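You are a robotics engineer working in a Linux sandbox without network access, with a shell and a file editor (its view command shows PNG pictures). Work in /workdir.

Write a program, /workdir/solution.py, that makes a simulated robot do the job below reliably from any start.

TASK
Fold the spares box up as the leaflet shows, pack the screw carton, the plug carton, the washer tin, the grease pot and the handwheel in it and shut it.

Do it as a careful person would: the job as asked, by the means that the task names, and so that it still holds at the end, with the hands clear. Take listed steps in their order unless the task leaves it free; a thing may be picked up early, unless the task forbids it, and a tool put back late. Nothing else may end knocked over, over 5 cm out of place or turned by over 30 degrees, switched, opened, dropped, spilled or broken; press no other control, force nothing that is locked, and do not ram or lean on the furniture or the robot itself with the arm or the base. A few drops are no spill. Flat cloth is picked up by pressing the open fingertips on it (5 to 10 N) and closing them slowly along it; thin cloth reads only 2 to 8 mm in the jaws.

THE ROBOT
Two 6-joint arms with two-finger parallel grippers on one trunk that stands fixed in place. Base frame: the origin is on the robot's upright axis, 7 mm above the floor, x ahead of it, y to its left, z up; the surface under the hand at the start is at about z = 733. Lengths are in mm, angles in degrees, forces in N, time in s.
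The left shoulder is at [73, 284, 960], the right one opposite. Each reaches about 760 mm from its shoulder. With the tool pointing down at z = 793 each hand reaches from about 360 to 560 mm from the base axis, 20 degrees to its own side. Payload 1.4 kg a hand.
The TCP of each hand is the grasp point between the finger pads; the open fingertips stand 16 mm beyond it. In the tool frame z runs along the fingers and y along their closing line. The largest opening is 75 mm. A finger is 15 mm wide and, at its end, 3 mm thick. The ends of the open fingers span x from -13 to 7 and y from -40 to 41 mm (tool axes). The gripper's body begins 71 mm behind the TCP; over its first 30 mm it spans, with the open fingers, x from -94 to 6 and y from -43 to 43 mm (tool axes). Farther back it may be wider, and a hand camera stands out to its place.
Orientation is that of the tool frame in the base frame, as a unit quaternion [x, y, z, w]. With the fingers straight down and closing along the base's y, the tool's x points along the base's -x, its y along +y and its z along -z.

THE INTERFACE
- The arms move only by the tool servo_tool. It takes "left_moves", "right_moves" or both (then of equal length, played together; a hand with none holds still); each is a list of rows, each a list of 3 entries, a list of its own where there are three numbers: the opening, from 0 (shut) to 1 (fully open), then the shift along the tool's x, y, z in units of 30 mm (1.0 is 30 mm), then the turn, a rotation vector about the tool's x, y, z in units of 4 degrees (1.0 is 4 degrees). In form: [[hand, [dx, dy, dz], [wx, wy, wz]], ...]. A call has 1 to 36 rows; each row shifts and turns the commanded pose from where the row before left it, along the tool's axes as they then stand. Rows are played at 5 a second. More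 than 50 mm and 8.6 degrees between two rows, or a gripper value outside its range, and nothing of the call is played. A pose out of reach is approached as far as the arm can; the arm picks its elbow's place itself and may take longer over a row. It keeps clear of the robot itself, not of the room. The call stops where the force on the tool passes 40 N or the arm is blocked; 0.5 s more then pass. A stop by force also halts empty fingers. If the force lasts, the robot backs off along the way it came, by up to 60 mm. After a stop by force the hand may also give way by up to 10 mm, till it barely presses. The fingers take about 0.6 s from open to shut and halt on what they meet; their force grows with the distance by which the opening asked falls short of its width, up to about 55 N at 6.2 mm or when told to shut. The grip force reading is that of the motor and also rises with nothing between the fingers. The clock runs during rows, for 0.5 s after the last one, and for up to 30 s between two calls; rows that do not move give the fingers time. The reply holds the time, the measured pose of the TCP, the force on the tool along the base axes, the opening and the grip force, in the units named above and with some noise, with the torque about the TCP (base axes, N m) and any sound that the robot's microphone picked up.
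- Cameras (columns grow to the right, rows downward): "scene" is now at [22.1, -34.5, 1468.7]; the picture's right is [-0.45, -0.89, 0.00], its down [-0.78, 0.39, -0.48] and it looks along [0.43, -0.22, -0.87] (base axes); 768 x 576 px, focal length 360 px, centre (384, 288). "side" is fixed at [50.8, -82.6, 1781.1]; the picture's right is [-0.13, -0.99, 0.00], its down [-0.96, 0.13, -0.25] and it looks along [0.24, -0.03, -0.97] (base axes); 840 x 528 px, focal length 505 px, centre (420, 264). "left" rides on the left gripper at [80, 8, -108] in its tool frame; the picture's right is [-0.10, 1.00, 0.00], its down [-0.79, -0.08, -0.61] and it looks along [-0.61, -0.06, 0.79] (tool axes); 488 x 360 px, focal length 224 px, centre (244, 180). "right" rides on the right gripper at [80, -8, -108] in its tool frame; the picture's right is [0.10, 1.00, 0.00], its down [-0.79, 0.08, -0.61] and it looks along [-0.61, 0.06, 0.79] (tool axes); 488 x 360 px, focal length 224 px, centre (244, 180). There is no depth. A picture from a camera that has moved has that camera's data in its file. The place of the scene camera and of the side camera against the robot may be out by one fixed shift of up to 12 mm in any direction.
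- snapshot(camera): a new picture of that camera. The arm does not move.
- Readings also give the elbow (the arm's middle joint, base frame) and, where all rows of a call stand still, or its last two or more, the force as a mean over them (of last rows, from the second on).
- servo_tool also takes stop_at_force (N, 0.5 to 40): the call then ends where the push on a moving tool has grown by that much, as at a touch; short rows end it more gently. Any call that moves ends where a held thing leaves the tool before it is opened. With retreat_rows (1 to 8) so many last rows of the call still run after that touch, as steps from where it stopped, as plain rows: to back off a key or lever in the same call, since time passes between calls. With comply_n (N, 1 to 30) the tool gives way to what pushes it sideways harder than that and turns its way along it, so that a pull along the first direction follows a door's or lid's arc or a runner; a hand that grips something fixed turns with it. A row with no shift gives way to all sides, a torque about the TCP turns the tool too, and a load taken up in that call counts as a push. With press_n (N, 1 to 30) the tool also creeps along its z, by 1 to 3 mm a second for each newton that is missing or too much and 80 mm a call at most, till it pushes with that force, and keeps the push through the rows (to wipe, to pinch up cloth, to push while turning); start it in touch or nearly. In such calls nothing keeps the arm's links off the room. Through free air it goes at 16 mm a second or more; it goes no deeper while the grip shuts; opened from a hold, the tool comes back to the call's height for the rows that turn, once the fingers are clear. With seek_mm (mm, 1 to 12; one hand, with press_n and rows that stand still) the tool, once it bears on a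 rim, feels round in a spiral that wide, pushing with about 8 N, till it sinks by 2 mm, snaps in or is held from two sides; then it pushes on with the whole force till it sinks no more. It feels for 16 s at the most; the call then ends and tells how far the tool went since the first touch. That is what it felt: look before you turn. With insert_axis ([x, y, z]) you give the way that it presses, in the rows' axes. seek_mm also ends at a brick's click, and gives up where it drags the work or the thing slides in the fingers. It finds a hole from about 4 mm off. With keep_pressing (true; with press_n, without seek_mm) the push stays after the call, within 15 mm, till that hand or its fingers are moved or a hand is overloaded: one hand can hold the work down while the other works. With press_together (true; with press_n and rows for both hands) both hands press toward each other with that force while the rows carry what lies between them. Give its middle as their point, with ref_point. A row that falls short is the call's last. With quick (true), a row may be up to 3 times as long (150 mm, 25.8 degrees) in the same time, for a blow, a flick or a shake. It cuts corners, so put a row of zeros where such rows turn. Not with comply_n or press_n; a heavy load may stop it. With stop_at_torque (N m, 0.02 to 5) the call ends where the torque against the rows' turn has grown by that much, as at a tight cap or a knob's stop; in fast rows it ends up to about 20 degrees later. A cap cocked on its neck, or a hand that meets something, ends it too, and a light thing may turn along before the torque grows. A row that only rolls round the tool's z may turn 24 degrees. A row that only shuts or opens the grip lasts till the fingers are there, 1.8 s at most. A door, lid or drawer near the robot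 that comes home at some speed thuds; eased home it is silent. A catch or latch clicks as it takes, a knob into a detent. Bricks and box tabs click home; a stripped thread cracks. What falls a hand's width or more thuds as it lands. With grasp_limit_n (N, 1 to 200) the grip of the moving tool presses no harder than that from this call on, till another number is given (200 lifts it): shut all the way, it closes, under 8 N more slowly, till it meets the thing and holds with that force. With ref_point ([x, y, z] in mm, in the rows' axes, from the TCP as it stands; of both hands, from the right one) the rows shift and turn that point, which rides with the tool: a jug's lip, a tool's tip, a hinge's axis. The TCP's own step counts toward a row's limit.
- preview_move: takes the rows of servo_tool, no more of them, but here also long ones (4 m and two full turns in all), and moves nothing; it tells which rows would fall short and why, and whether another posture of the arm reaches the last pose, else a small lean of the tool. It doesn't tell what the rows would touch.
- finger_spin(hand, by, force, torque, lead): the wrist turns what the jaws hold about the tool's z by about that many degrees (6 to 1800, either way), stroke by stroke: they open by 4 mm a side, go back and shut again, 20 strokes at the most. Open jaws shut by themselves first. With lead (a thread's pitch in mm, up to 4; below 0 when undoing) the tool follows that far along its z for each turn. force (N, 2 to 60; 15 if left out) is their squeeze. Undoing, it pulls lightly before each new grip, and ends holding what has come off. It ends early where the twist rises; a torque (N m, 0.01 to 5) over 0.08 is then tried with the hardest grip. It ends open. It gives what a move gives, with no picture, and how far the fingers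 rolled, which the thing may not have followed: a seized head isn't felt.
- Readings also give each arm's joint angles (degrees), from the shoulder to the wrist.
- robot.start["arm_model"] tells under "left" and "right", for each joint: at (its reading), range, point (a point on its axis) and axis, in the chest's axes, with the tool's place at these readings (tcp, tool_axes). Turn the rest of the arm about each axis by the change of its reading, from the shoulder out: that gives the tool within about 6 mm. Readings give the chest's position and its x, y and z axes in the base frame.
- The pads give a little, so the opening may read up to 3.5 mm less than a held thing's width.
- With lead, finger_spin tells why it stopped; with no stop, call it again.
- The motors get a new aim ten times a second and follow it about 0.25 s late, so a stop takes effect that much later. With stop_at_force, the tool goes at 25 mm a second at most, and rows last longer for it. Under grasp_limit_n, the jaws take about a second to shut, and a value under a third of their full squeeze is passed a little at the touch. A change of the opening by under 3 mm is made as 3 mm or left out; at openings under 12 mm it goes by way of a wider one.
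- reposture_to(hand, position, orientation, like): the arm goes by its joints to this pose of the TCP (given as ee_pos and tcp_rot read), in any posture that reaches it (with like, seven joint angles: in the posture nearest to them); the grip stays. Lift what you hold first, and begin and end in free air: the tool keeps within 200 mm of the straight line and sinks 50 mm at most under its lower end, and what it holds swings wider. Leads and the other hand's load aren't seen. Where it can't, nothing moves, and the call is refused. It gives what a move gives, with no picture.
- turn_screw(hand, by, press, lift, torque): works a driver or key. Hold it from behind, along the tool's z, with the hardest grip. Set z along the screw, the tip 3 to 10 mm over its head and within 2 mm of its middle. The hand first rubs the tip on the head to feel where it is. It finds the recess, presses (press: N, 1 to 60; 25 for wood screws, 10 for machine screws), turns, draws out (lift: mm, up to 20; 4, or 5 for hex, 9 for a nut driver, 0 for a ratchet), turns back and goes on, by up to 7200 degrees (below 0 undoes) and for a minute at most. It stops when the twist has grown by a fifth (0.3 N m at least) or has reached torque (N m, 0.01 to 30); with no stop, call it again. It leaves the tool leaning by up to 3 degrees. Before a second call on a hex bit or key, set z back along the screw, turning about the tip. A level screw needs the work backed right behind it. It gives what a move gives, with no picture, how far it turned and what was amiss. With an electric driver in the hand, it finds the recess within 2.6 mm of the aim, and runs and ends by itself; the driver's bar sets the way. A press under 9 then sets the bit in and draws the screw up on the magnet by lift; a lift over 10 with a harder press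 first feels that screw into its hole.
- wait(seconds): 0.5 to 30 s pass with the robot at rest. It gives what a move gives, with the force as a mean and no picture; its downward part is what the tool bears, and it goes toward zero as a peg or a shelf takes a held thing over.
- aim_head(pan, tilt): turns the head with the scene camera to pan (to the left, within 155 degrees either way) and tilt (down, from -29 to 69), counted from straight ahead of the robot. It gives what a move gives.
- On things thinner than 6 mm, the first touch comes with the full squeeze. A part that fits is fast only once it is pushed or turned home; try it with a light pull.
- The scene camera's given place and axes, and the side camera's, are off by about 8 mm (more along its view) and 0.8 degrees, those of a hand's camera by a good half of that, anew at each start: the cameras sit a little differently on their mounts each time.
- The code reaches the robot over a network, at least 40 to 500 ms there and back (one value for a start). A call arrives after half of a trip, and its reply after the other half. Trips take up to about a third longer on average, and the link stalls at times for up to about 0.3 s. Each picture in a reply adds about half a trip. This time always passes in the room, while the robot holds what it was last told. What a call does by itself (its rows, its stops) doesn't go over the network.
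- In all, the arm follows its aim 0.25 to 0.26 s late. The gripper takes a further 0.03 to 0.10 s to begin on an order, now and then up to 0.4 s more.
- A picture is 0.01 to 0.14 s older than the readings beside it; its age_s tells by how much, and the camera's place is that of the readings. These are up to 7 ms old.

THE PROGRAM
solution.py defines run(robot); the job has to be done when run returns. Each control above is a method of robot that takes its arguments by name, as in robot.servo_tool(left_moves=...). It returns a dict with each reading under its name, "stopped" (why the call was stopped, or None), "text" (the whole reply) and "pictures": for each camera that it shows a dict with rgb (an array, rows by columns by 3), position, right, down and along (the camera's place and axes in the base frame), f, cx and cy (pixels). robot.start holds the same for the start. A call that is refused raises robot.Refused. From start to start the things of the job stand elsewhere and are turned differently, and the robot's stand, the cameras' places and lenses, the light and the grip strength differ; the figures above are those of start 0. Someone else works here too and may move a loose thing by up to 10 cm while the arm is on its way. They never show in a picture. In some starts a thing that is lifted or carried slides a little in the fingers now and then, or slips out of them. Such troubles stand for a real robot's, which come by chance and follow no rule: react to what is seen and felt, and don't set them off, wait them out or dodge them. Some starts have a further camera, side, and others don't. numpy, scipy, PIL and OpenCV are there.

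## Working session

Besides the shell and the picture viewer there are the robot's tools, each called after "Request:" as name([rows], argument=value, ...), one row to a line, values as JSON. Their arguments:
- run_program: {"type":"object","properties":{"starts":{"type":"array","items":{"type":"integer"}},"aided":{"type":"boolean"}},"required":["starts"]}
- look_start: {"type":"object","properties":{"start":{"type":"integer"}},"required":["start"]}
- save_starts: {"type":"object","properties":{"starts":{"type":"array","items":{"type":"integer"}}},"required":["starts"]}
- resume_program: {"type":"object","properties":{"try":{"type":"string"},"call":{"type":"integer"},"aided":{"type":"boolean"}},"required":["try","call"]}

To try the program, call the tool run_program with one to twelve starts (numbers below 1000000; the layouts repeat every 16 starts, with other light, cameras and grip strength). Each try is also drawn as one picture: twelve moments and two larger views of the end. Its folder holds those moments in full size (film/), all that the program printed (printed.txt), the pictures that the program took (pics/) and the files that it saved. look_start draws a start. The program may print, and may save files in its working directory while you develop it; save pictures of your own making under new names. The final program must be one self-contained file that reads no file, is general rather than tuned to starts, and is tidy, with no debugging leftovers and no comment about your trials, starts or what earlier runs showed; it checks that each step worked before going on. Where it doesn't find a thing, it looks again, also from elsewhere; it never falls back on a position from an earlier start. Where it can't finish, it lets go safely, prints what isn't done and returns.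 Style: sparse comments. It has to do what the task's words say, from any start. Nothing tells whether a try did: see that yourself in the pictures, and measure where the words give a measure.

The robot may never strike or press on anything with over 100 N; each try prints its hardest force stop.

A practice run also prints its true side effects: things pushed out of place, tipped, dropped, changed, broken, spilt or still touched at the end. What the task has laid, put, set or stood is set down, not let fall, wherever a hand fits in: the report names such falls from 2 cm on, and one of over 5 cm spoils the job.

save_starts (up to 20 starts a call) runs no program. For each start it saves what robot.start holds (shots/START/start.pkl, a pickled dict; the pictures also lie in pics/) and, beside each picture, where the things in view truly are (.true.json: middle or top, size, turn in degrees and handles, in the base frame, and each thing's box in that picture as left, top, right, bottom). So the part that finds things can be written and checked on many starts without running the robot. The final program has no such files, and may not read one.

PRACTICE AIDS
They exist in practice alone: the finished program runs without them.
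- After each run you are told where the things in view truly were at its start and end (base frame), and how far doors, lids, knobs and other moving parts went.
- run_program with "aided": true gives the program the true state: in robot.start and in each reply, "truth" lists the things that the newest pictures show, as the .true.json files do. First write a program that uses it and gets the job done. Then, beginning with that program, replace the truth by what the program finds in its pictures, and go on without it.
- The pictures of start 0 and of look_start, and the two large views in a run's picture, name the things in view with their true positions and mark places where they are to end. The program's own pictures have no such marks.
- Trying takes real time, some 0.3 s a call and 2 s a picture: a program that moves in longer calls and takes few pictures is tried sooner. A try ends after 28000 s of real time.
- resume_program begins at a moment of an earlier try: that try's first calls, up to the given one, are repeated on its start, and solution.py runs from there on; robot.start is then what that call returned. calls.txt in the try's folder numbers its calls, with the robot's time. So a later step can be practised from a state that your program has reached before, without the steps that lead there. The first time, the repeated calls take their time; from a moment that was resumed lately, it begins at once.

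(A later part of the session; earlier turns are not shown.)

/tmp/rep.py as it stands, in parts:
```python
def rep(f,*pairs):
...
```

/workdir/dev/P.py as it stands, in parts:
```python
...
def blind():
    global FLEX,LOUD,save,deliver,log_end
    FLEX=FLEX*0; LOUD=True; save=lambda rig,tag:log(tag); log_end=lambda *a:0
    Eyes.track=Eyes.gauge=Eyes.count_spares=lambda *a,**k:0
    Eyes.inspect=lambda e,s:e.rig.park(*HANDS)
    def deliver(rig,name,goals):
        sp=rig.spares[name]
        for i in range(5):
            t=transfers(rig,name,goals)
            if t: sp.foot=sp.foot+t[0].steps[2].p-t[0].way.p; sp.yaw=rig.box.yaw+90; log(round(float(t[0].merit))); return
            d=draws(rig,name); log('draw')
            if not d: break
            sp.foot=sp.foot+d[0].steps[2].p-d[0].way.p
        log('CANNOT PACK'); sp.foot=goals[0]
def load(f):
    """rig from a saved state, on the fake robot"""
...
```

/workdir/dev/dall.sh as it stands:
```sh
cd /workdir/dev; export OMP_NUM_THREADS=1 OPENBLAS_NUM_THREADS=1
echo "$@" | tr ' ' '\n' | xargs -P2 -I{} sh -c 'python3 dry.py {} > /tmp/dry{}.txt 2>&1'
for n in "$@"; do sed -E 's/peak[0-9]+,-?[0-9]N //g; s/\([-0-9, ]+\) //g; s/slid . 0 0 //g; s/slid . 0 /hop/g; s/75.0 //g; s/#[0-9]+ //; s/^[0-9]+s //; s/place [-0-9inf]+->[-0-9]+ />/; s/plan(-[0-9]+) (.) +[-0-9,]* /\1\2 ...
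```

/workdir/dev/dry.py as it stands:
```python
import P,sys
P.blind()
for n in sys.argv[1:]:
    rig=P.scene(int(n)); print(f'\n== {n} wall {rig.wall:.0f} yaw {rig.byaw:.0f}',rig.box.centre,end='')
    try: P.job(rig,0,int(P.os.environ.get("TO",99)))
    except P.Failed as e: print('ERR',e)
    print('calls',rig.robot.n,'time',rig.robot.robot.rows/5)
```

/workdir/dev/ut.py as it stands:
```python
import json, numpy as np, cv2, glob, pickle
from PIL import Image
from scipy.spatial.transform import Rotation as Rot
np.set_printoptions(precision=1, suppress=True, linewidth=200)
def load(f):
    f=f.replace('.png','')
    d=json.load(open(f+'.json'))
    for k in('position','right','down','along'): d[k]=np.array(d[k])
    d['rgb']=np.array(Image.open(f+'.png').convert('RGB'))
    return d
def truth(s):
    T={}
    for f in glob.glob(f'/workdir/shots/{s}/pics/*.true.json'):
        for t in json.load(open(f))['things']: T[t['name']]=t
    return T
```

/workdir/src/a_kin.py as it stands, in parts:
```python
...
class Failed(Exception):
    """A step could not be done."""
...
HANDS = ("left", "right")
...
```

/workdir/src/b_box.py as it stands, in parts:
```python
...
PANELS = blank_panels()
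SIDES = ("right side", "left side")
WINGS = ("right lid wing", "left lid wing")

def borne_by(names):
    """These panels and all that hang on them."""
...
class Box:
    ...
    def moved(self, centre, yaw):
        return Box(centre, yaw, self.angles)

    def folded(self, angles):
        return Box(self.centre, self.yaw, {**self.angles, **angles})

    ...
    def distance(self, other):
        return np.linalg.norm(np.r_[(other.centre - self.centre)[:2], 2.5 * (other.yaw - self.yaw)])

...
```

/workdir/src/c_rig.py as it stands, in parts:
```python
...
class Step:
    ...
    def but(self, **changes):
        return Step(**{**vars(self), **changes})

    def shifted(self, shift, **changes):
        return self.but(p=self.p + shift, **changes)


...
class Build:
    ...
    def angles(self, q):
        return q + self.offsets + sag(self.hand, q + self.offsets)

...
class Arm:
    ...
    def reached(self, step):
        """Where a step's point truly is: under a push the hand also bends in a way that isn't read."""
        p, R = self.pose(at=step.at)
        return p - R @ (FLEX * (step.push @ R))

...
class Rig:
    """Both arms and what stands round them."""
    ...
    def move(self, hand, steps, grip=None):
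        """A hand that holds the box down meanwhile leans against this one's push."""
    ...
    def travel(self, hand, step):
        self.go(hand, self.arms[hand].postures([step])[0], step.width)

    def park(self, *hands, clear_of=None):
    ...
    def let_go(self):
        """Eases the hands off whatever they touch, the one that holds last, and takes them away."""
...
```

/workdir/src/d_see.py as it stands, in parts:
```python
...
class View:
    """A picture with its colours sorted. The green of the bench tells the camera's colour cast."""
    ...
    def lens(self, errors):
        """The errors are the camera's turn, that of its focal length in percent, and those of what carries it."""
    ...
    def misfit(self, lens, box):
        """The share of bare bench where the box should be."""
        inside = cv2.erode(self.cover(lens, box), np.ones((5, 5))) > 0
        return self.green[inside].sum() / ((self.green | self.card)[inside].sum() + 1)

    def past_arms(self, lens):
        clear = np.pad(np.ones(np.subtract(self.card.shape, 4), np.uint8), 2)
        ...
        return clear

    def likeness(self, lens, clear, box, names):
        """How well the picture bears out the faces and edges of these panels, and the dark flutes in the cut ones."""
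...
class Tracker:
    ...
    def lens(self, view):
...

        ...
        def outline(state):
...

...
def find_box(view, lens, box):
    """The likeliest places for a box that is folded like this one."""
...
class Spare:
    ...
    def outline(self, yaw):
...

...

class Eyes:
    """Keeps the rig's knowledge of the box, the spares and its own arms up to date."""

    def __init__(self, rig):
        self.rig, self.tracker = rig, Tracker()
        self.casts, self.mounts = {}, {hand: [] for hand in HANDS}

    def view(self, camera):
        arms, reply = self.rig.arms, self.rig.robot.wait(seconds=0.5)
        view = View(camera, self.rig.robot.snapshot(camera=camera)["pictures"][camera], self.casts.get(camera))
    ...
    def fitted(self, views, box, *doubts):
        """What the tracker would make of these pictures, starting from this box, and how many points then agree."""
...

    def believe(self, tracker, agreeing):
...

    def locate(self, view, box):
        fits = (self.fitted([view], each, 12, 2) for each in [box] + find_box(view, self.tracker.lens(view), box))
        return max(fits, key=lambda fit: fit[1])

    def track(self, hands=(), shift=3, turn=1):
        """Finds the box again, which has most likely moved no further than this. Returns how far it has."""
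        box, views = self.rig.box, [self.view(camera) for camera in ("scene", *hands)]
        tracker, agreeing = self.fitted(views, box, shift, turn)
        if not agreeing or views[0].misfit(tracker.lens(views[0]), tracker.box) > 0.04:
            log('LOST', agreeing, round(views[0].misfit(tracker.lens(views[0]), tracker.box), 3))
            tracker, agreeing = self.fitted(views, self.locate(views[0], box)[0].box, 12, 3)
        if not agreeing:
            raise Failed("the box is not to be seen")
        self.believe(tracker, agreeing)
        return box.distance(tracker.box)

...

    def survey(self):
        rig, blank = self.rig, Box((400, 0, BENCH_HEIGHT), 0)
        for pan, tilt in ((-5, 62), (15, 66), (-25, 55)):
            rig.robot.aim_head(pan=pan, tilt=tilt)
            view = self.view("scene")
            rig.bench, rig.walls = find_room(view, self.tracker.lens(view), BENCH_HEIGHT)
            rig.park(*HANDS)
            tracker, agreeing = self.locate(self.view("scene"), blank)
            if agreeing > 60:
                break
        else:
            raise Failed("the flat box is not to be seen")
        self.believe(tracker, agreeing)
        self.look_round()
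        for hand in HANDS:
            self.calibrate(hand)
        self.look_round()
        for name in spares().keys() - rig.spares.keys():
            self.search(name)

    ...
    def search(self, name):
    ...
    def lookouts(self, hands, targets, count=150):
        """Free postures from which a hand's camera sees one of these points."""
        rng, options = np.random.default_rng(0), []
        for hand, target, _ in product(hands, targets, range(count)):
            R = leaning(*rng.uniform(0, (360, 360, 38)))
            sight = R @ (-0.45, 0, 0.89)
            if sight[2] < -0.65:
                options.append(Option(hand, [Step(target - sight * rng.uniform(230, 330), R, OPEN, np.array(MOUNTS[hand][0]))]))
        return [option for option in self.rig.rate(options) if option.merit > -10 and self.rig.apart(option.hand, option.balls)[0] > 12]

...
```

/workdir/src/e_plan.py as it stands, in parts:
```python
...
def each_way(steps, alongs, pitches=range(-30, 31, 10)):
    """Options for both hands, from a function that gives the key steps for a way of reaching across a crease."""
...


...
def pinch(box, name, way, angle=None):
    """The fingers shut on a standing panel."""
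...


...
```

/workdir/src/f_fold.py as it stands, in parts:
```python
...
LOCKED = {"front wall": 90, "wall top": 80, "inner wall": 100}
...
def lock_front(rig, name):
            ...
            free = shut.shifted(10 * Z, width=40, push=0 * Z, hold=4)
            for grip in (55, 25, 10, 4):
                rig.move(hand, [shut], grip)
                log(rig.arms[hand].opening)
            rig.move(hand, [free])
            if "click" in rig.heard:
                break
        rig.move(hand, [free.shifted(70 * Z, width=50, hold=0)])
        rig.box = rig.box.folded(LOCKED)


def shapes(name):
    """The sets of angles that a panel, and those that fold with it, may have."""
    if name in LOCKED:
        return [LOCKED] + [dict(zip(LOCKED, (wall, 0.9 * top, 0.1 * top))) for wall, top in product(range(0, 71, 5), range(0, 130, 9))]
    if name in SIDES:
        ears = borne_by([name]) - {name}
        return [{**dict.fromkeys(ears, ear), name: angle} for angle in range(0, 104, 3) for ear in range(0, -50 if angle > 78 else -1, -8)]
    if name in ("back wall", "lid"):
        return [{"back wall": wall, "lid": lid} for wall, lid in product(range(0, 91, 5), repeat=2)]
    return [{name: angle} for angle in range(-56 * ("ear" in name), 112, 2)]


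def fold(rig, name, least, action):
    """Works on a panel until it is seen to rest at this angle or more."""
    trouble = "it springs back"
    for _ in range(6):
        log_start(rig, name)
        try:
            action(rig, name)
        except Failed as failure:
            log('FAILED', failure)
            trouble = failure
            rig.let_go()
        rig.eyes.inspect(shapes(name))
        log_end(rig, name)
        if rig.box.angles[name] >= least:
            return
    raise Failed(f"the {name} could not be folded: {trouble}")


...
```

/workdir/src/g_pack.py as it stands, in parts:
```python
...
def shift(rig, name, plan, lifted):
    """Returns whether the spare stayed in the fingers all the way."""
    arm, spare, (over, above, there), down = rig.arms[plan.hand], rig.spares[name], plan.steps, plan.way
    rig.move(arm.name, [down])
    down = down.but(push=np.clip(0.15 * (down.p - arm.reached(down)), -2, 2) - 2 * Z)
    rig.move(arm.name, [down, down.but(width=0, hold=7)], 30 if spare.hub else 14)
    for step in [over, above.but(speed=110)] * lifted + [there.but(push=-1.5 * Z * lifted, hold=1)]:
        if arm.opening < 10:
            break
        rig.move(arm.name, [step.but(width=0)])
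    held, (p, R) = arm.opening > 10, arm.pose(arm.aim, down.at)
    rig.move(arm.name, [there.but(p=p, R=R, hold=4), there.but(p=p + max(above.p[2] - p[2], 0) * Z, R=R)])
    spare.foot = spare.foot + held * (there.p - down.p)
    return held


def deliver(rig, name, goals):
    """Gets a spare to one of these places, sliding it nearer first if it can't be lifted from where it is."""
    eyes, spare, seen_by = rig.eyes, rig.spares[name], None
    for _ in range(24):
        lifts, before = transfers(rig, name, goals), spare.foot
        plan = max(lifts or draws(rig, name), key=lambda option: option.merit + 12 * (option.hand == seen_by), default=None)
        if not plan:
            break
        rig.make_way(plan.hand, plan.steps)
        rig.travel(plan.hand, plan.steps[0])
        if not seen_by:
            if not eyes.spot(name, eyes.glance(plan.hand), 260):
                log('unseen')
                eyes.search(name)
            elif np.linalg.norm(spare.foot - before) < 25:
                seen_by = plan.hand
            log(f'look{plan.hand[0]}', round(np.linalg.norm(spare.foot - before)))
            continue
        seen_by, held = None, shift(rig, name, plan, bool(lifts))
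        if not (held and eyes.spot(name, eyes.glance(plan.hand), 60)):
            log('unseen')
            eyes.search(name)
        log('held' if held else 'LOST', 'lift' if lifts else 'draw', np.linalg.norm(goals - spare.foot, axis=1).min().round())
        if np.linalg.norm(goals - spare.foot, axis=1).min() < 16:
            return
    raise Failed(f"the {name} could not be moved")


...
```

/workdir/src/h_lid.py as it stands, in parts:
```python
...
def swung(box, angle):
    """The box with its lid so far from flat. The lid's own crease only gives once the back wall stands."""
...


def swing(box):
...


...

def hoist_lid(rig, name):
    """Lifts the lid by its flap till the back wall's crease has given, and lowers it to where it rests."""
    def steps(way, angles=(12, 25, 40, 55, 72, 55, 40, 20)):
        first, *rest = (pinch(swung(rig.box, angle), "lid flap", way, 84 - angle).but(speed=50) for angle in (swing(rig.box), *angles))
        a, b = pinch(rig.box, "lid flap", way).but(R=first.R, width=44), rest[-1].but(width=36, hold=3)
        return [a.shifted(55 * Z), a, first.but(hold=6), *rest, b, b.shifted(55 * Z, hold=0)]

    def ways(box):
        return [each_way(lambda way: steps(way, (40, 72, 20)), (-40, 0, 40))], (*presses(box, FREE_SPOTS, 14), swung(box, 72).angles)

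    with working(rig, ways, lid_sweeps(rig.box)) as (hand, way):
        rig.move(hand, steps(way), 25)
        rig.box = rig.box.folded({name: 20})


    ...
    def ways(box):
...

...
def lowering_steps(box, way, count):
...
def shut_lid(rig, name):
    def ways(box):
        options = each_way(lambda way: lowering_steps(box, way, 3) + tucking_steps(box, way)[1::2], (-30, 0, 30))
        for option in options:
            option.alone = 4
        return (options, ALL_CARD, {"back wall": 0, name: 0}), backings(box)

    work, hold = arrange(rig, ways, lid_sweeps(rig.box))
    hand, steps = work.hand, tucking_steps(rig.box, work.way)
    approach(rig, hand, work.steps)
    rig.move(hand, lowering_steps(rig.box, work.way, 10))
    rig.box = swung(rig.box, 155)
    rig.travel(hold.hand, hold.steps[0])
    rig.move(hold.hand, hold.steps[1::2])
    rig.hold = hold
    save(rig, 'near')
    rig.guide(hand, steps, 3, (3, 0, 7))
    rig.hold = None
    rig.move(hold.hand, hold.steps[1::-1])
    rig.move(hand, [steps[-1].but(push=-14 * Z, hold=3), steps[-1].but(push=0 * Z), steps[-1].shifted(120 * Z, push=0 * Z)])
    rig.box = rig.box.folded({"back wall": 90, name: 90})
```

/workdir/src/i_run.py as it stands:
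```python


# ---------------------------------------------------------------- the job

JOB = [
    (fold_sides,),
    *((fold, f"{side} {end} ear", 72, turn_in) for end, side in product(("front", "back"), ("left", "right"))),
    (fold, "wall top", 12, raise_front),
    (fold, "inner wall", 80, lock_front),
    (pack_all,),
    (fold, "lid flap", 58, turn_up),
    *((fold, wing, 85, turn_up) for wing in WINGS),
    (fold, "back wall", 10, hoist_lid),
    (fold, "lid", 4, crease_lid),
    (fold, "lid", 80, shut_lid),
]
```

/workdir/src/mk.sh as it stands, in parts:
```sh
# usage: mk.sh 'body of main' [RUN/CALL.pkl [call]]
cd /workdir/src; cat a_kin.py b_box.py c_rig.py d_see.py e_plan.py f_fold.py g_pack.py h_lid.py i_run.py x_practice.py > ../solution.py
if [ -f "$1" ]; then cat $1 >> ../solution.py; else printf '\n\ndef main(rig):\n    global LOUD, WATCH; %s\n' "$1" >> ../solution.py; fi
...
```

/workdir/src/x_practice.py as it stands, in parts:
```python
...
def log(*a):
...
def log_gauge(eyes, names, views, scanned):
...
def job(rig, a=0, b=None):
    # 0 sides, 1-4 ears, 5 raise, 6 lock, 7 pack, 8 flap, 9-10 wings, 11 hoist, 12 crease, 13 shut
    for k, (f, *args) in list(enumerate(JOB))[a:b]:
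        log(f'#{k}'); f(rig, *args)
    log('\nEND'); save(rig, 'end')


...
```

```bash
cd /workdir/dev && python3 - <<'E'
from rep import rep
rep('d_see.py',
'''        self.casts, self.mounts = {}, {hand: [] for hand in HANDS}
''','''        self.casts, self.mounts, self.rng = {}, {hand: [] for hand in HANDS}, np.random.default_rng(0)
''',
('    def track(self','    def survey'),
'''    def confirm(self):
        view = self.view("scene")
        if view.misfit(self.tracker.lens(view), self.rig.box) > 0.04:
            raise Failed("the box has moved")

    def track(self, hands=(), shift=3, turn=1):
        """Finds the box again, which has most likely moved no further than this. Returns how far it has."""
        box, views = self.rig.box, [self.view(camera) for camera in ("scene", *hands)]
        tracker, agreeing = self.fitted(views, box, shift, turn)
        if not agreeing or views[0].misfit(tracker.lens(views[0]), tracker.box) > 0.04:
            log('LOST', agreeing, round(views[0].misfit(tracker.lens(views[0]), tracker.box), 3))
            tracker, agreeing = self.fitted(views, self.locate(views[0], box)[0].box, 12, 3)
        if not agreeing:
            raise Failed("the box is not to be seen")
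        self.believe(tracker, agreeing)
        return box.distance(tracker.box)

    def gauge(self, shapes, views=()):
        """Finds out which of these sets of angles the box has. Returns how many points then agree."""
        views, names = views or [self.view(camera) for camera in ("scene", *HANDS)], list(shapes[0])

        def fit(box, doubt=20):
            return self.fitted(views, box, 8, 3, {name: doubt if name in names else 1 for name in list(PANELS)[1:]})

        fits, others = [fit(self.rig.box)], [self.rig.box.folded(shape) for shape in ({}, *shapes[::len(shapes) // 6])]
        if best_of(fits)[1] < 40:
            fits += map(fit, others)
            log('GLOST', [fit[1] for fit in fits])
        if best_of(fits)[1] < 40:
            fits += [fit(self.locate(views[0], other)[0].box) for other in others]
            log([fit[1] for fit in fits[-len(others):]])
        tracker = best_of(fits)[0]
        box, lenses, moving = tracker.box, [tracker.lens(view) for view in views], borne_by(names)
        clears = [view.past_arms(lens) for view, lens in zip(views, lenses)]

        @cache
        def score(angles):
            shape = box.folded(dict(zip(names, angles)))
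            return sum(view.likeness(lens, clear, shape, moving) for view, lens, clear in zip(views, lenses, clears))

        best = [tuple(shape[name] for name in names) for shape in (*shapes, box.angles)]
        for step in (2, 1, 1):
            best = [near for angles in sorted(set(best), key=score)[-5:] for near in product(*((a - step, a, a + step) for a in angles))]
        box = self.rig.box.moved(box.centre, box.yaw).folded(dict(zip(names, max(best, key=score))))
        agreeing = self.believe(*fit(box, 1.5))
        log_gauge(self, names, views, box)
        return agreeing

    def inspect(self, shapes):
        """Gauges with the arms out of the way, and then with each hand in turn."""
        rig = self.rig
        for _ in range(3):
            rig.park(*HANDS)
            views = [self.view("scene")]
            if "lid" in shapes[0]:
                self.gauge(shapes, views)
            target = np.mean([rig.box.outline(name).mean(0) for name in shapes[0]], 0)
            for hand in HANDS:
                for option in self.lookouts([hand], [target])[:3]:
                    with suppress(Failed):
                        rig.travel(hand, option.steps[0])
                        views.append(self.view(hand))
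                        break
                rig.park(hand)
            if self.gauge(shapes, views):
                return
        raise Failed("the box is not to be seen")

''',
'''        fits = (self.fitted([view], each, 12, 2) for each in [box] + find_box(view, self.tracker.lens(view), box))
        return max(fits, key=lambda fit: fit[1])
''','''        return best_of(self.fitted([view], each, 12, 2) for each in [box] + find_box(view, self.tracker.lens(view), box))
''',
'''class Eyes:
''','''def best_of(fits):
    return max(fits, key=lambda fit: fit[1])


class Eyes:
''',
'''        rng, options = np.random.default_rng(0), []
        for hand, target, _''','''        rng, options = self.rng, []
        for hand, target, _''')
rep('f_fold.py',
'''        return [{"back wall": wall, "lid": lid} for wall, lid in product(range(0, 91, 5), repeat=2)]''',
'''        pairs = sorted(product(range(88, 0, -5), range(94, -2, -5)), key=sum, reverse=True)
        return [{"back wall": wall, "lid": lid} for wall, lid in pairs if -45 < lid - wall < 25]''',
'''        rig.box = rig.box.folded(LOCKED)''','''        rig.box = rig.box.folded({**LOCKED, **dict.fromkeys(EARS[:2], 90)})''')
rep('b_box.py','''WINGS = (''','''EARS = ("left front ear", "right front ear", "left back ear", "right back ear")
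WINGS = (''')
rep('g_pack.py',
('    for step in [over, above.but','    held, (p, R)'),
'''    try:
        for step in [over, above.but(speed=110)] * lifted + [there.but(push=-1.5 * Z * lifted, hold=1)]:
            if arm.opening > 10:
                rig.move(arm.name, [step.but(width=0)])
    except Failed:
        rig.move(arm.name, [step.but(width=0) for step in [above, over, down] * lifted])
        raise
''',
'''        seen_by, held = None, shift(''','''        eyes.confirm()
        seen_by, held = None, shift(''',
'''        if np.linalg.norm(goals - spare.foot, axis=1).min() < 16:''','''        if held and np.linalg.norm(goals - spare.foot, axis=1).min() < 16:''',
'''            rig.let_go()
            rig.eyes.search(name)''','''            rig.let_go()
            rig.eyes.track()
            rig.eyes.search(name)''')
rep('h_lid.py',
('def hoist_lid','    def ways(box):\n        return [each_way(lambda way: steps(way, (40'),
'''def hoist_lid(rig, name):
    """Lifts the lid by its flap till the back wall's crease has given, and lowers it to where it rests."""
    def steps(way, angles=(12, 25, 40, 55, 72, 55, 40)):
        first, *rest = (pinch(swung(rig.box, angle), "lid flap", way, 84 - angle).but(speed=50) for angle in (swing(rig.box), *angles))
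        last = pinch(swung(rig.box, 20), "lid flap", way, 78)
        a, b = pinch(rig.box, "lid flap", way).but(R=first.R, width=44), last.but(width=36, hold=3)
        return [a.shifted(55 * Z), a, first.but(hold=6), *rest, last, b, b.shifted(55 * Z, hold=0)]

''',
'steps(way, (40, 72, 20))','steps(way, (40, 72))',
'''    rig.move(hand, lowering_steps(rig.box, work.way, 10))
''','''    lowering = lowering_steps(rig.box, work.way, 10)
    for part in (lowering[:-3], *zip(lowering[-3:])):
        rig.move(hand, part)
        log('lag', (rig.arms[hand].reached(part[-1]) - part[-1].p).round())
        if rig.arms[hand].reached(part[-1])[2] > part[-1].p[2] + 15:
            raise Failed("the lid does not come down")
''',
'''steps[-1].shifted(120 * Z, push=0 * Z)])
    rig.box = rig.box.folded({"back wall": 90, name: 90})''','''steps[-1].shifted(140 * Z, push=0 * Z, speed=60)])
    rig.box = swung(rig.box, 182)''')
open('../src/i_run.py','w').write('''

# ---------------------------------------------------------------- the job

JOB = [
    ("find the things", lambda rig: rig.eyes.survey()),
    ("fold the sides up", fold_sides),
    *((f"turn the {ear} in", fold, ear, 72, turn_in) for ear in EARS),
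    ("raise the front wall", fold, "wall top", 12, raise_front),
    ("lock the front wall", fold, "inner wall", 80, lock_front),
    ("pack the spares", pack_all),
    ("fold the lid flap", fold, "lid flap", 58, turn_up),
    *((f"fold the {wing}", fold, wing, 85, turn_up) for wing in WINGS),
    ("raise the back wall", fold, "back wall", 10, hoist_lid),
    ("crease the lid", fold, "lid", 4, crease_lid),
    ("shut the lid", fold, "lid", 86, shut_lid),
]


def run(robot):
    rig = Rig(robot)
    for done, (_, step, *details) in enumerate(JOB):
        try:
            step(rig, *details)
        except (Failed, robot.Refused) as failure:
            rig.let_go()
            print(f"Stopped, as {failure}. Still to do:", "; ".join(what for what, *_ in JOB[done:]))
            return
    print("The box is folded, packed and shut.")
''')
rep('x_practice.py','''    for k, (f, *args) in list(enumerate(JOB))[a:b]:''','''    for k, (_, f, *args) in list(enumerate(JOB[1:]))[a:b]:''')
E
cat gg.py | head -40; cat ../runs/104_start12/pics/1146_scene.json
```

```text
import P,glob,sys
from P import *
def loadg(f):
    names,T,(c,yaw,ang),vs=pickle.load(open(f,'rb')); views=[];lenses=[]
    for cam,pic,cast,l,arms in vs:
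        v=View(cam,pic,cast); v.arms=arms; views.append(v); lenses.append(Lens(**l))
    return names,T,Box(c,yaw,ang),views,lenses
def scan(f):
    names,T,box,views,lenses=loadg(f); names=list(shapes(names[-1])[0]); moving=borne_by(names); clears=[v.past_arms(l) for v,l in zip(views,lenses)]
    @cache
    def score(a):
        s=box.folded(dict(zip(names,a))); return sum(v.likeness(l,c,s,moving) for v,l,c in zip(views,lenses,clears))
    best=[tuple(s[n] for n in names) for s in shapes(names[-1])]
    for step in (2,1,1): best=[near for a in sorted(set(best),key=score)[-5:] for near in product(*((x-step,x,x+step) for x in a))]
    return names,[T.get(n,np.nan) for n in names],max(best,key=score)
def show(fs,out='/workdir/v/a.png',size=330):
    rows=[]
    for f in fs:
        names,T,box,views,lenses=loadg(f); ims=[]; tb=box.folded({n:T[n] for n in PANELS if n in T})
        for v,l in zip(views,lenses):
            px=np.vstack([l.pixels(tb.outline(n)) for n in borne_by(names)]); c=(px.max(0)+px.min(0))/2; k=size/(min(np.ptp(px,axis=0).max(),480)+30)
            M=np.array([[k,0,size/2-k*c[0]],[0,k,size/2-k*c[1]]]); im=cv2.warpAffine(np.uint8(np.clip(v.picture['rgb']*1.5,0,255)),M,(size,size),flags=cv2.INTER_CUBIC)
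            for b,col in ((box,(255,0,0)),(tb,(0,255,255))):
                for n in borne_by(names):
                    for p in l.pixels(b.outline(n))*k+M[:,2]: cv2.circle(im,tuple(map(int,p)),2,col,-1)
            ims.append(im)
        rows.append(np.hstack(ims+[0*ims[0]]*(3-len(ims))))
    cv2.imwrite(out,np.vstack(rows)[...,::-1])
if __name__=='__main__':
    for pat in sys.argv[1:]:
        for f in sorted(glob.glob(f'/workdir/runs/{pat}*/g*.pkl'),key=lambda f:(f.split('/')[-2],int(f.split('/g')[-1][:-4]))):
            n,t,b=scan(f); e=np.abs(np.subtract(t,b)).max()
            print(*((f.split('start')[1][:-4],short(n[-1]),np.round(t),b,';') if e>3.5 else (f'{e:.0f}',)),end=' ')
{"position": [28.7, -6.6, 1467.5], "right": [-0.0874, -0.9962, 0.0], "down": [-0.8792, 0.0772, -0.4701], "along": [0.4683, -0.0411, -0.8826], "f": 298.2, "cx": 384.0, "cy": 288.0, "age_s": 0.054}
```

```bash
cd /workdir/dev && cat > gl.py <<'E'
import P,json,time,glob
from P import *
from PIL import Image
P.LOUD=True; P.log_gauge=lambda *a:0
def pic(f):
    f=glob.glob('/workdir/runs/'+f)[0]
    c=json.load(open(f.replace('.png','.json'))); c['rgb']=np.array(Image.open(f).convert('RGB')); return {k:np.array(v) if isinstance(v,list) else v for k,v in c.items()}
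if __name__=='__main__':
  for f,prior in (('104*/pics/1146_scene.png',182),('104*/pics/1146_scene.png',155),('104*/pics/1146_scene.png',40),('103*/pics/1145_scene.png',182),('103*/pics/1145_scene.png',155),('101*/pics/1091_scene.png',182),('101*/pics/1042_scene.png',182)):
    rig=P.load('101_start12/1024'); rig.box=swung(rig.box,prior); t=time.time()
    n=rig.eyes.gauge(shapes('lid'),[View('scene',pic(f),rig.eyes.casts['scene'])])
    print(f,prior,n,rig.box.centre,round(rig.box.yaw),[round(rig.box.angles[k]) for k in ('back wall','lid')],round(time.time()-t))
E
python3 gl.py
```

```text
104*/pics/1146_scene.png 182 133 [444.4 -83.7 740. ] 21 [85, 96] 1
104*/pics/1146_scene.png 155 136 [444.5 -83.7 740. ] 21 [85, 96] 1
104*/pics/1146_scene.png 40 132 [444.4 -83.5 740. ] 21 [85, 96] 1
GLOST [0, 0, 0, 0, 0, 0, 0, 0] [52, 52, 130, 136, 0, 58, 27] 103*/pics/1145_scene.png 182 131 [ 419.4 -174.1  740.1] 25 [49, 58] 20
GLOST [0, 0, 0, 0, 0, 0, 0, 0] [68, 52, 130, 136, 0, 58, 27] 103*/pics/1145_scene.png 155 131 [ 419.4 -174.1  740.1] 25 [49, 58] 20
GLOST [21, 21, 21, 22, 24, 44, 42, 46] 101*/pics/1091_scene.png 182 49 [444.6 -86.6 740. ] 20 [26, 13] 1
GLOST [0, 0, 0, 0, 0, 0, 22, 0] [64, 64, 56, 65, 24, 28, 157] 101*/pics/1042_scene.png 182 155 [ 561.4 -103.3  740. ] 61 [20, -5] 21
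```

```bash
cd /workdir/dev && sed -i 's/Eyes.track=Eyes.gauge=/Eyes.confirm=Eyes.track=Eyes.gauge=/' P.py && (sh dall.sh 0 1 2 3 4 5 6 7 8 9 10 11 12 13 14 15 > /tmp/dall.txt 2>&1; echo done)
```

```text
Still running in the background as job /tmp/bash_jobs.1000/97053571c019 (pid 13329).
```

```bash
cd /tmp; for n in $(seq 0 15); do echo "$n: F$(grep -c FAILED dry$n.txt) $(grep -o 'FAILED[a-z ]*' dry$n.txt | sort | uniq -c | tr '\n' ' ') slides $(grep -o slid dry$n.txt | wc -l) aside $(grep -o aside dry$n.txt | wc -l) | $(grep -o 'plan-[0-9]*' dry$n.txt | sed 's/plan-//' | tr '\n' ' ') | $(tail -2 dry$n.txt | sed -E 's/lag \[[^]]*\] //g' | tr '\n' ' ' | cut -c1-130)"; done
```

```text
0: F0  slides 9 aside 0 | 41 29 26 27 24 26 14 19 4 5 19 0 50 45 46 11 54 8  | 150s l plan-8 r (30, -1, -10) 0,115 near  END end calls 405 time 945.6 
1: F0  slides 8 aside 2 | 26 33 19 28 48 36 28 22 4 5 22 15 46 29 36 8 49 9  | 153s l place -150->-13 420,-100,20 slid r 0 0 plan-9 r (30, -1, -20) -0,115 near  END end calls 395 time 899.8 
2: F0  slides 9 aside 0 | 14 32 20 37 29 28 15 18 4 24 18 1 53 36 21 12 50 13  | 109s l plan-13 r (30, -1, -30) -0,115 near  END end calls 401 time 942.4 
3: F0  slides 10 aside 0 | 16 34 18 37 40 39 31 34 4 5 34 7 42 26 33 10 45 13  | 108s l place -150->-16 440,-40,27 slid r 0 0 plan-13 r (30, -1, -30) -0,115 near  END end calls 405 time 928.4 
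4: F0  slides 9 aside 2 | 41 33 20 23 50 37 25 33 14 5 33 1 46 29 38 18 52 13  | 137s l place -150->-16 440,-100,50 slid r 0 0 plan-13 r (0, -1, -10) -50,115 near  END end calls 400 time 917.6 
5: F0  slides 8 aside 0 | 13 34 21 19 56 35 16 20 4 15 20 29 41 38 45 8 58 12  | 85s l place -150->-15 520,-80,40 slid r 0 0 plan-12 r (30, -1, -20) 0,115 near  END end calls 395 time 916.2 
6: F0  slides 8 aside 0 | 21 30 20 28 50 41 19 19 4 4 19 0 46 36 44 25 52 13  | 120s l plan-13 r (30, -1, -30) 0,115 near  END end calls 396 time 901.4 
7: F0  slides 9 aside 2 | 26 36 19 23 37 30 22 22 4 5 22 4 45 28 36 11 48 13  | 121s l place -150->-16 480,-60,32 slid r 0 0 plan-13 r (30, -1, -30) -0,115 near  END end calls 401 time 931.8 
8: F0  slides 10 aside 5 | 17 57 20 24 32 29 25 32 5 4 32 1 41 31 35 12 56 13  | 156s l place -150->-17 440,-20,59 slid r 0 0 plan-13 r (-30, -1, -20) -0,115 near  END end calls 405 time 961.8 
9: F0  slides 8 aside 2 | 12 44 19 27 39 37 29 21 5 4 21 0 45 36 40 18 57 9  | 131s l place -150->-13 400,-60,36 slid r 0 0 plan-9 r (30, -1, -20) -0,115 near  END end calls 396 time 922.6 
10: F0  slides 8 aside 3 | 20 47 19 28 39 34 27 19 7 5 19 0 45 41 37 19 46 13  | 149s l plan-13 r (30, -1, -30) 0,115 near  END end calls 399 time 933.8 
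11: F0  slides 8 aside 0 | 32 28 19 32 44 35 21 20 4 5 20 1 39 19 37 20 61 14  | 125s l plan-14 r (30, -1, -30) -0,115 near  END end calls 401 time 918.4 
12: F0  slides 9 aside 2 | 29 34 19 45 36 26 28 22 11 4 22 0 45 18 25 21 46 14  | 135s l plan-14 r (30, -1, -30) 0,115 near  END end calls 400 time 936.2 
13: F0  slides 7 aside 2 | 13 35 19 27 45 35 35 18 4 4 18 1 46 22 60 13 47 13  | 150s l plan-13 r (30, -1, -30) 0,115 near  END end calls 392 time 886.2 
14: F0  slides 9 aside 0 | 27 36 19 23 41 41 19 19 9 4 19 2 46 32 37 10 46 13  | 132s l plan-13 r (30, -1, -30) -0,115 near  END end calls 401 time 931.0 
15: F0  slides 8 aside 1 | 28 41 19 32 49 36 31 31 4 7 31 1 42 22 37 19 50 14  | 136s l place -150->-17 440,-40,59 slid r 0 0 plan-14 r (0, -1, -10) -50,115 near  END end calls 395 time 889.2 
```

```bash
cd /workdir/src; sh mk.sh 'job(rig)'
```

```text
(no output)
```

Request:
run_program(starts=[0,1,2,3,4,6,7,8,9,10,11,13], aided=true)

```text
start 0: the program ran to its end; ended at 600 s after 313 calls; force stops 0; side effects: none; picture: runs/105_start0/film.png
truly, at the start (base frame, mm): spares box middle [368.0, -37.0, 734.0], turned -4.0 degrees; screw carton middle [322.0, -375.0, 744.0], turned 122.0 degrees; spares box inside top [368.0, -36.0, 736.0], turned -4.0 degrees; plug carton middle [238.0, -275.0, 744.0], turned -54.0 degrees; washer tin middle [456.0, -385.0, 743.0], turned 40.0 degrees; grease pot middle [239.0, -363.0, 745.0], turned 86.0 degrees; handwheel middle [570.0, -415.0, 745.0], turned -75.0 degrees; spares box left side middle [242.0, -28.0, 734.0], turned to 0.0 degrees (shut 90.0, open 0.0); spares box left back ear middle [251.0, 88.0, 734.0], turned to 0.0 degrees (shut 90.0, open 0.0); spares box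 left front ear middle [233.0, -145.0, 734.0], turned to -0.0 degrees (shut 90.0, open 0.0); spares box back wall middle [377.0, 79.0, 734.0], turned to -0.0 degrees (shut 90.0, open 0.0); spares box front wall middle [359.0, -153.0, 734.0], turned to -0.0 degrees (shut 90.0, open 0.0); spares box inner wall middle [355.0, -208.0, 734.0], turned to 0.0 degrees (shut 90.0, open 0.0); spares box wall top middle [357.0, -181.0, 734.0], turned to -0.0 degrees (shut 90.0, open 0.0); spares box left lid wing middle [269.0, 201.0, 734.0], turned to 0.0 degrees (shut 90.0, open 0.0); spares box right side middle [494.0, -47.0, 734.0], turned to 0.0 degrees (shut 90.0, open 0.0)
truly, at the end (base frame, mm): spares box middle [397.0, 143.0, 734.0], turned 1.0 degrees; screw carton middle [322.0, -375.0, 744.0], turned 122.0 degrees; spares box inside top [397.0, 145.0, 736.0], turned 1.0 degrees; plug carton middle [238.0, -275.0, 744.0], turned -54.0 degrees; washer tin middle [456.0, -385.0, 743.0], turned 40.0 degrees; grease pot middle [239.0, -363.0, 745.0], turned 86.0 degrees; handwheel middle [570.0, -415.0, 745.0], turned -75.0 degrees; spares box left side middle [271.0, 140.0, 734.0], turned to 0.0 degrees (shut 90.0, open 0.0); spares box left back ear middle [269.0, 256.0, 734.0], turned to 0.1 degrees (shut 90.0, open 0.0); spares box back wall middle [395.0, 259.0, 734.0], turned to -0.0 degrees (shut 90.0, open 0.0); spares box left front ear middle [274.0, 23.0, 734.0], turned to 0.0 degrees (shut 90.0, open 0.0); spares box front wall middle [400.0, 27.0, 734.0], turned to 0.0 degrees (shut 90.0, open 0.0); spares box right side middle [500.0, 145.0, 759.0], turned to 86.4 degrees (shut 90.0, open 0.0); spares box wall top middle [400.0, -1.0, 734.0], turned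 to -0.0 degrees (shut 90.0, open 0.0); spares box right back ear middle [502.0, 261.0, 759.0], turned to -8.7 degrees (shut 90.0, open 0.0); spares box left lid wing middle [276.0, 371.0, 734.0], turned to 0.0 degrees (shut 90.0, open 0.0)
truly, parts that move: spares box left side turns from 90 (shut) to 0 (open) degrees: 0 at the start, 0 to 0 on the way, 0 at the end; spares box left back ear turns from 90 (shut) to 0 (open) degrees: 0 at the start, 0 to 0.1 on the way, 0.1 at the end; spares box left front ear turns from 90 (shut) to 0 (open) degrees: -0 at the start, -0 to -0 on the way, 0 at the end; spares box back wall turns from 90 (shut) to 0 (open) degrees: -0 at the start, -0 to -0 on the way, -0 at the end; spares box front wall turns from 90 (shut) to 0 (open) degrees: -0 at the start, -0 to -0 on the way, 0 at the end; spares box inner wall turns from 90 (shut) to 0 (open) degrees: 0 at the start, 0 to 0 on the way, -0 at the end; spares box wall top turns from 90 (shut) to 0 (open) degrees: -0 at the start, -0 to -0 on the way, -0 at the end; spares box left lid wing turns from 90 (shut) to 0 (open) degrees: 0 at the start, 0 to 0 on the way, 0 at the end
ERR Failed('the arms were stopped: out of reach') ['job:2101', 'fold_sides:1700', 'fold:1691', 'inspect:1095', 'park:597', 'go:579', 'play:429']

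start 1: the program ran to its end; ended at 3152 s after 1387 calls; force stops 0; side effects: none; picture: runs/105_start1/film.png
truly, at the start (base frame, mm): spares box middle [330.0, 161.0, 736.0], turned 40.0 degrees; screw carton middle [421.0, -96.0, 745.0], turned -42.0 degrees; spares box inside top [329.0, 163.0, 737.0], turned 40.0 degrees; plug carton middle [535.0, -1.0, 745.0], turned 167.0 degrees; washer tin middle [616.0, 31.0, 744.0], turned 161.0 degrees; grease pot middle [578.0, -118.0, 746.0], turned -61.0 degrees; handwheel middle [712.0, -34.0, 746.0], turned -94.0 degrees; spares box left side middle [233.0, 81.0, 736.0], turned to 0.0 degrees (shut 90.0, open 0.0); spares box left front ear middle [308.0, -10.0, 736.0], turned to -0.0 degrees (shut 90.0, open 0.0); spares box back wall middle [255.0, 251.0, 736.0], turned to -0.0 degrees (shut 90.0, open 0.0); spares box left back ear middle [159.0, 170.0, 736.0], turned to 0.0 degrees (shut 90.0, open 0.0); spares box front wall middle [404.0, 72.0, 736.0], turned to -0.0 degrees (shut 90.0, open 0.0); spares box wall top middle [422.0, 51.0, 736.0], turned to -0.0 degrees (shut 90.0, open 0.0); spares box right side middle [427.0, 242.0, 736.0], turned to 0.0 degrees (shut 90.0, open 0.0); leaflet middle [451.0, 390.0, 881.0], turned -50.0 degrees; spares box inner wall middle [439.0, 30.0, 736.0], turned to 0.0 degrees (shut 90.0, open 0.0)
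truly, at the end (base frame, mm): spares box middle [425.0, 151.0, 736.0], turned 154.0 degrees; screw carton middle [482.0, 151.0, 748.0], turned -117.0 degrees; spares box inside top [425.0, 149.0, 737.0], turned 154.0 degrees; plug carton middle [404.0, 196.0, 748.0], turned -116.0 degrees; washer tin middle [471.0, 92.0, 747.0], turned -1.0 degrees; grease pot middle [405.0, 105.0, 749.0], turned 152.0 degrees; handwheel middle [347.0, 159.0, 749.0], turned 53.0 degrees; leaflet middle [415.0, 433.0, 881.0], turned -46.0 degrees; spares box right side middle [334.0, 195.0, 760.0], turned to 89.2 degrees (shut 90.0, open 0.0); spares box right front ear middle [399.0, 262.0, 761.0], turned to 89.6 degrees (shut 90.0, open 0.0); spares box lid flap middle [282.0, -145.0, 766.0], turned to 31.9 degrees (shut 90.0, open 0.0); spares box wall top middle [464.0, 230.0, 785.0], turned to 79.6 degrees (shut 90.0, open 0.0); spares box inner wall middle [462.0, 227.0, 762.0], turned to 99.4 degrees (shut 90.0, open 0.0); spares box right back ear middle [319.0, 101.0, 760.0], turned to 84.4 degrees (shut 90.0, open 0.0); spares box front wall middle [465.0, 233.0, 760.0], turned to 89.5 degrees (shut 90.0, open 0.0); spares box left lid wing middle [417.0, -98.0, 764.0], turned to 79.3 degrees (shut 90.0, open 0.0)
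truly, parts that move: spares box left side turns from 90 (shut) to 0 (open) degrees: 0 at the start, 0 to 150.4 on the way, 88.7 at the end; spares box left front ear turns from 90 (shut) to 0 (open) degrees: -0 at the start, -40.6 to 157.2 on the way, 89.7 at the end; spares box back wall turns from 90 (shut) to 0 (open) degrees: -0 at the start, -0.6 to 23.2 on the way, 1.3 at the end; spares box left back ear turns from 90 (shut) to 0 (open) degrees: 0 at the start, -40.6 to 160.9 on the way, 83.5 at the end; spares box front wall turns from 90 (shut) to 0 (open) degrees: -0 at the start, -2.5 to 91.8 on the way, 89.5 at the end; spares box wall top turns from 90 (shut) to 0 (open) degrees: -0 at the start, -0.1 to 98.3 on the way, 79.6 at the end; spares box right side turns from 90 (shut) to 0 (open) degrees: 0 at the start, 0 to 160.7 on the way, 89.2 at the end; spares box inner wall turns from 90 (shut) to 0 (open) degrees: 0 at the start, 0 to 110.6 on the way, 99.4 at the end
ERR Failed('the lid could not be folded: the hands cannot get at the box') ['job:2101', 'fold:1695']

start 2: the program ran to its end; ended at 2595 s after 1289 calls; force stops 0; side effects: none; picture: runs/105_start2/film.png
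truly, at the start (base frame, mm): spares box middle [375.0, 175.0, 735.0], turned 39.0 degrees; screw carton middle [400.0, -128.0, 744.0], turned -59.0 degrees; spares box inside top [374.0, 177.0, 736.0], turned 39.0 degrees; plug carton middle [415.0, -243.0, 744.0], turned -9.0 degrees; washer tin middle [536.0, -205.0, 743.0], turned -29.0 degrees; grease pot middle [314.0, -75.0, 745.0], turned 80.0 degrees; handwheel middle [556.0, -113.0, 745.0], turned 84.0 degrees; spares box left side middle [278.0, 95.0, 735.0], turned to 0.0 degrees (shut 90.0, open 0.0); spares box left front ear middle [352.0, 4.0, 735.0], turned to -0.0 degrees (shut 90.0, open 0.0); spares box front wall middle [449.0, 85.0, 735.0], turned to -0.0 degrees (shut 90.0, open 0.0); spares box left back ear middle [204.0, 185.0, 735.0], turned to 0.0 degrees (shut 90.0, open 0.0); spares box wall top middle [467.0, 64.0, 735.0], turned to -0.0 degrees (shut 90.0, open 0.0); spares box back wall middle [302.0, 265.0, 735.0], turned to -0.0 degrees (shut 90.0, open 0.0); spares box inner wall middle [484.0, 42.0, 735.0], turned to -0.0 degrees (shut 90.0, open 0.0); spares box right side middle [473.0, 255.0, 735.0], turned to 0.0 degrees (shut 90.0, open 0.0); spares box right front ear middle [547.0, 164.0, 735.0], turned to -0.0 degrees (shut 90.0, open 0.0)
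truly, at the end (base frame, mm): spares box middle [485.0, -120.0, 735.0], turned 18.0 degrees; screw carton middle [442.0, -160.0, 747.0], turned 106.0 degrees; spares box inside top [484.0, -119.0, 736.0], turned 18.0 degrees; plug carton middle [532.0, -138.0, 747.0], turned 107.0 degrees; washer tin middle [414.0, -93.0, 746.0], turned 106.0 degrees; grease pot middle [466.0, -69.0, 748.0], turned 127.0 degrees; handwheel middle [526.0, -54.0, 748.0], turned 137.0 degrees; spares box left side middle [388.0, -152.0, 759.0], turned to 89.4 degrees (shut 90.0, open 0.0); spares box left lid wing middle [391.0, -148.0, 761.0], turned to 89.4 degrees (shut 90.0, open 0.0); spares box wall top middle [512.0, -204.0, 784.0], turned to 79.8 degrees (shut 90.0, open 0.0); spares box inner wall middle [511.0, -201.0, 761.0], turned to 99.2 degrees (shut 90.0, open 0.0); spares box front wall middle [513.0, -207.0, 759.0], turned to 89.5 degrees (shut 90.0, open 0.0); spares box lid flap middle [510.0, -197.0, 757.0], turned to 87.4 degrees (shut 90.0, open 0.0); spares box left back ear middle [386.0, -60.0, 760.0], turned to 89.6 degrees (shut 90.0, open 0.0); spares box lid middle [483.0, -115.0, 780.0], turned to 92.7 degrees (shut 90.0, open 0.0); spares box back wall middle [456.0, -33.0, 759.0], turned to 89.5 degrees (shut 90.0, open 0.0)
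truly, parts that move: spares box left side turns from 90 (shut) to 0 (open) degrees: 0 at the start, 0 to 147.1 on the way, 89.4 at the end; spares box left front ear turns from 90 (shut) to 0 (open) degrees: -0 at the start, -28 to 158.4 on the way, 89.6 at the end; spares box front wall turns from 90 (shut) to 0 (open) degrees: -0 at the start, -6.2 to 94.9 on the way, 89.5 at the end; spares box left back ear turns from 90 (shut) to 0 (open) degrees: 0 at the start, -28 to 161 on the way, 89.6 at the end; spares box wall top turns from 90 (shut) to 0 (open) degrees: -0 at the start, -0.2 to 97.5 on the way, 79.8 at the end; spares box back wall turns from 90 (shut) to 0 (open) degrees: -0 at the start, -0.4 to 90.5 on the way, 89.5 at the end; spares box inner wall turns from 90 (shut) to 0 (open) degrees: -0 at the start, -0.3 to 107.2 on the way, 99.2 at the end; spares box right side turns from 90 (shut) to 0 (open) degrees: 0 at the start, 0 to 147.6 on the way, 89.5 at the end

start 3: the program ran to its end; ended at 2553 s after 1276 calls; force stops 1, the hardest at 40 N; side effects: none; picture: runs/105_start3/film.png
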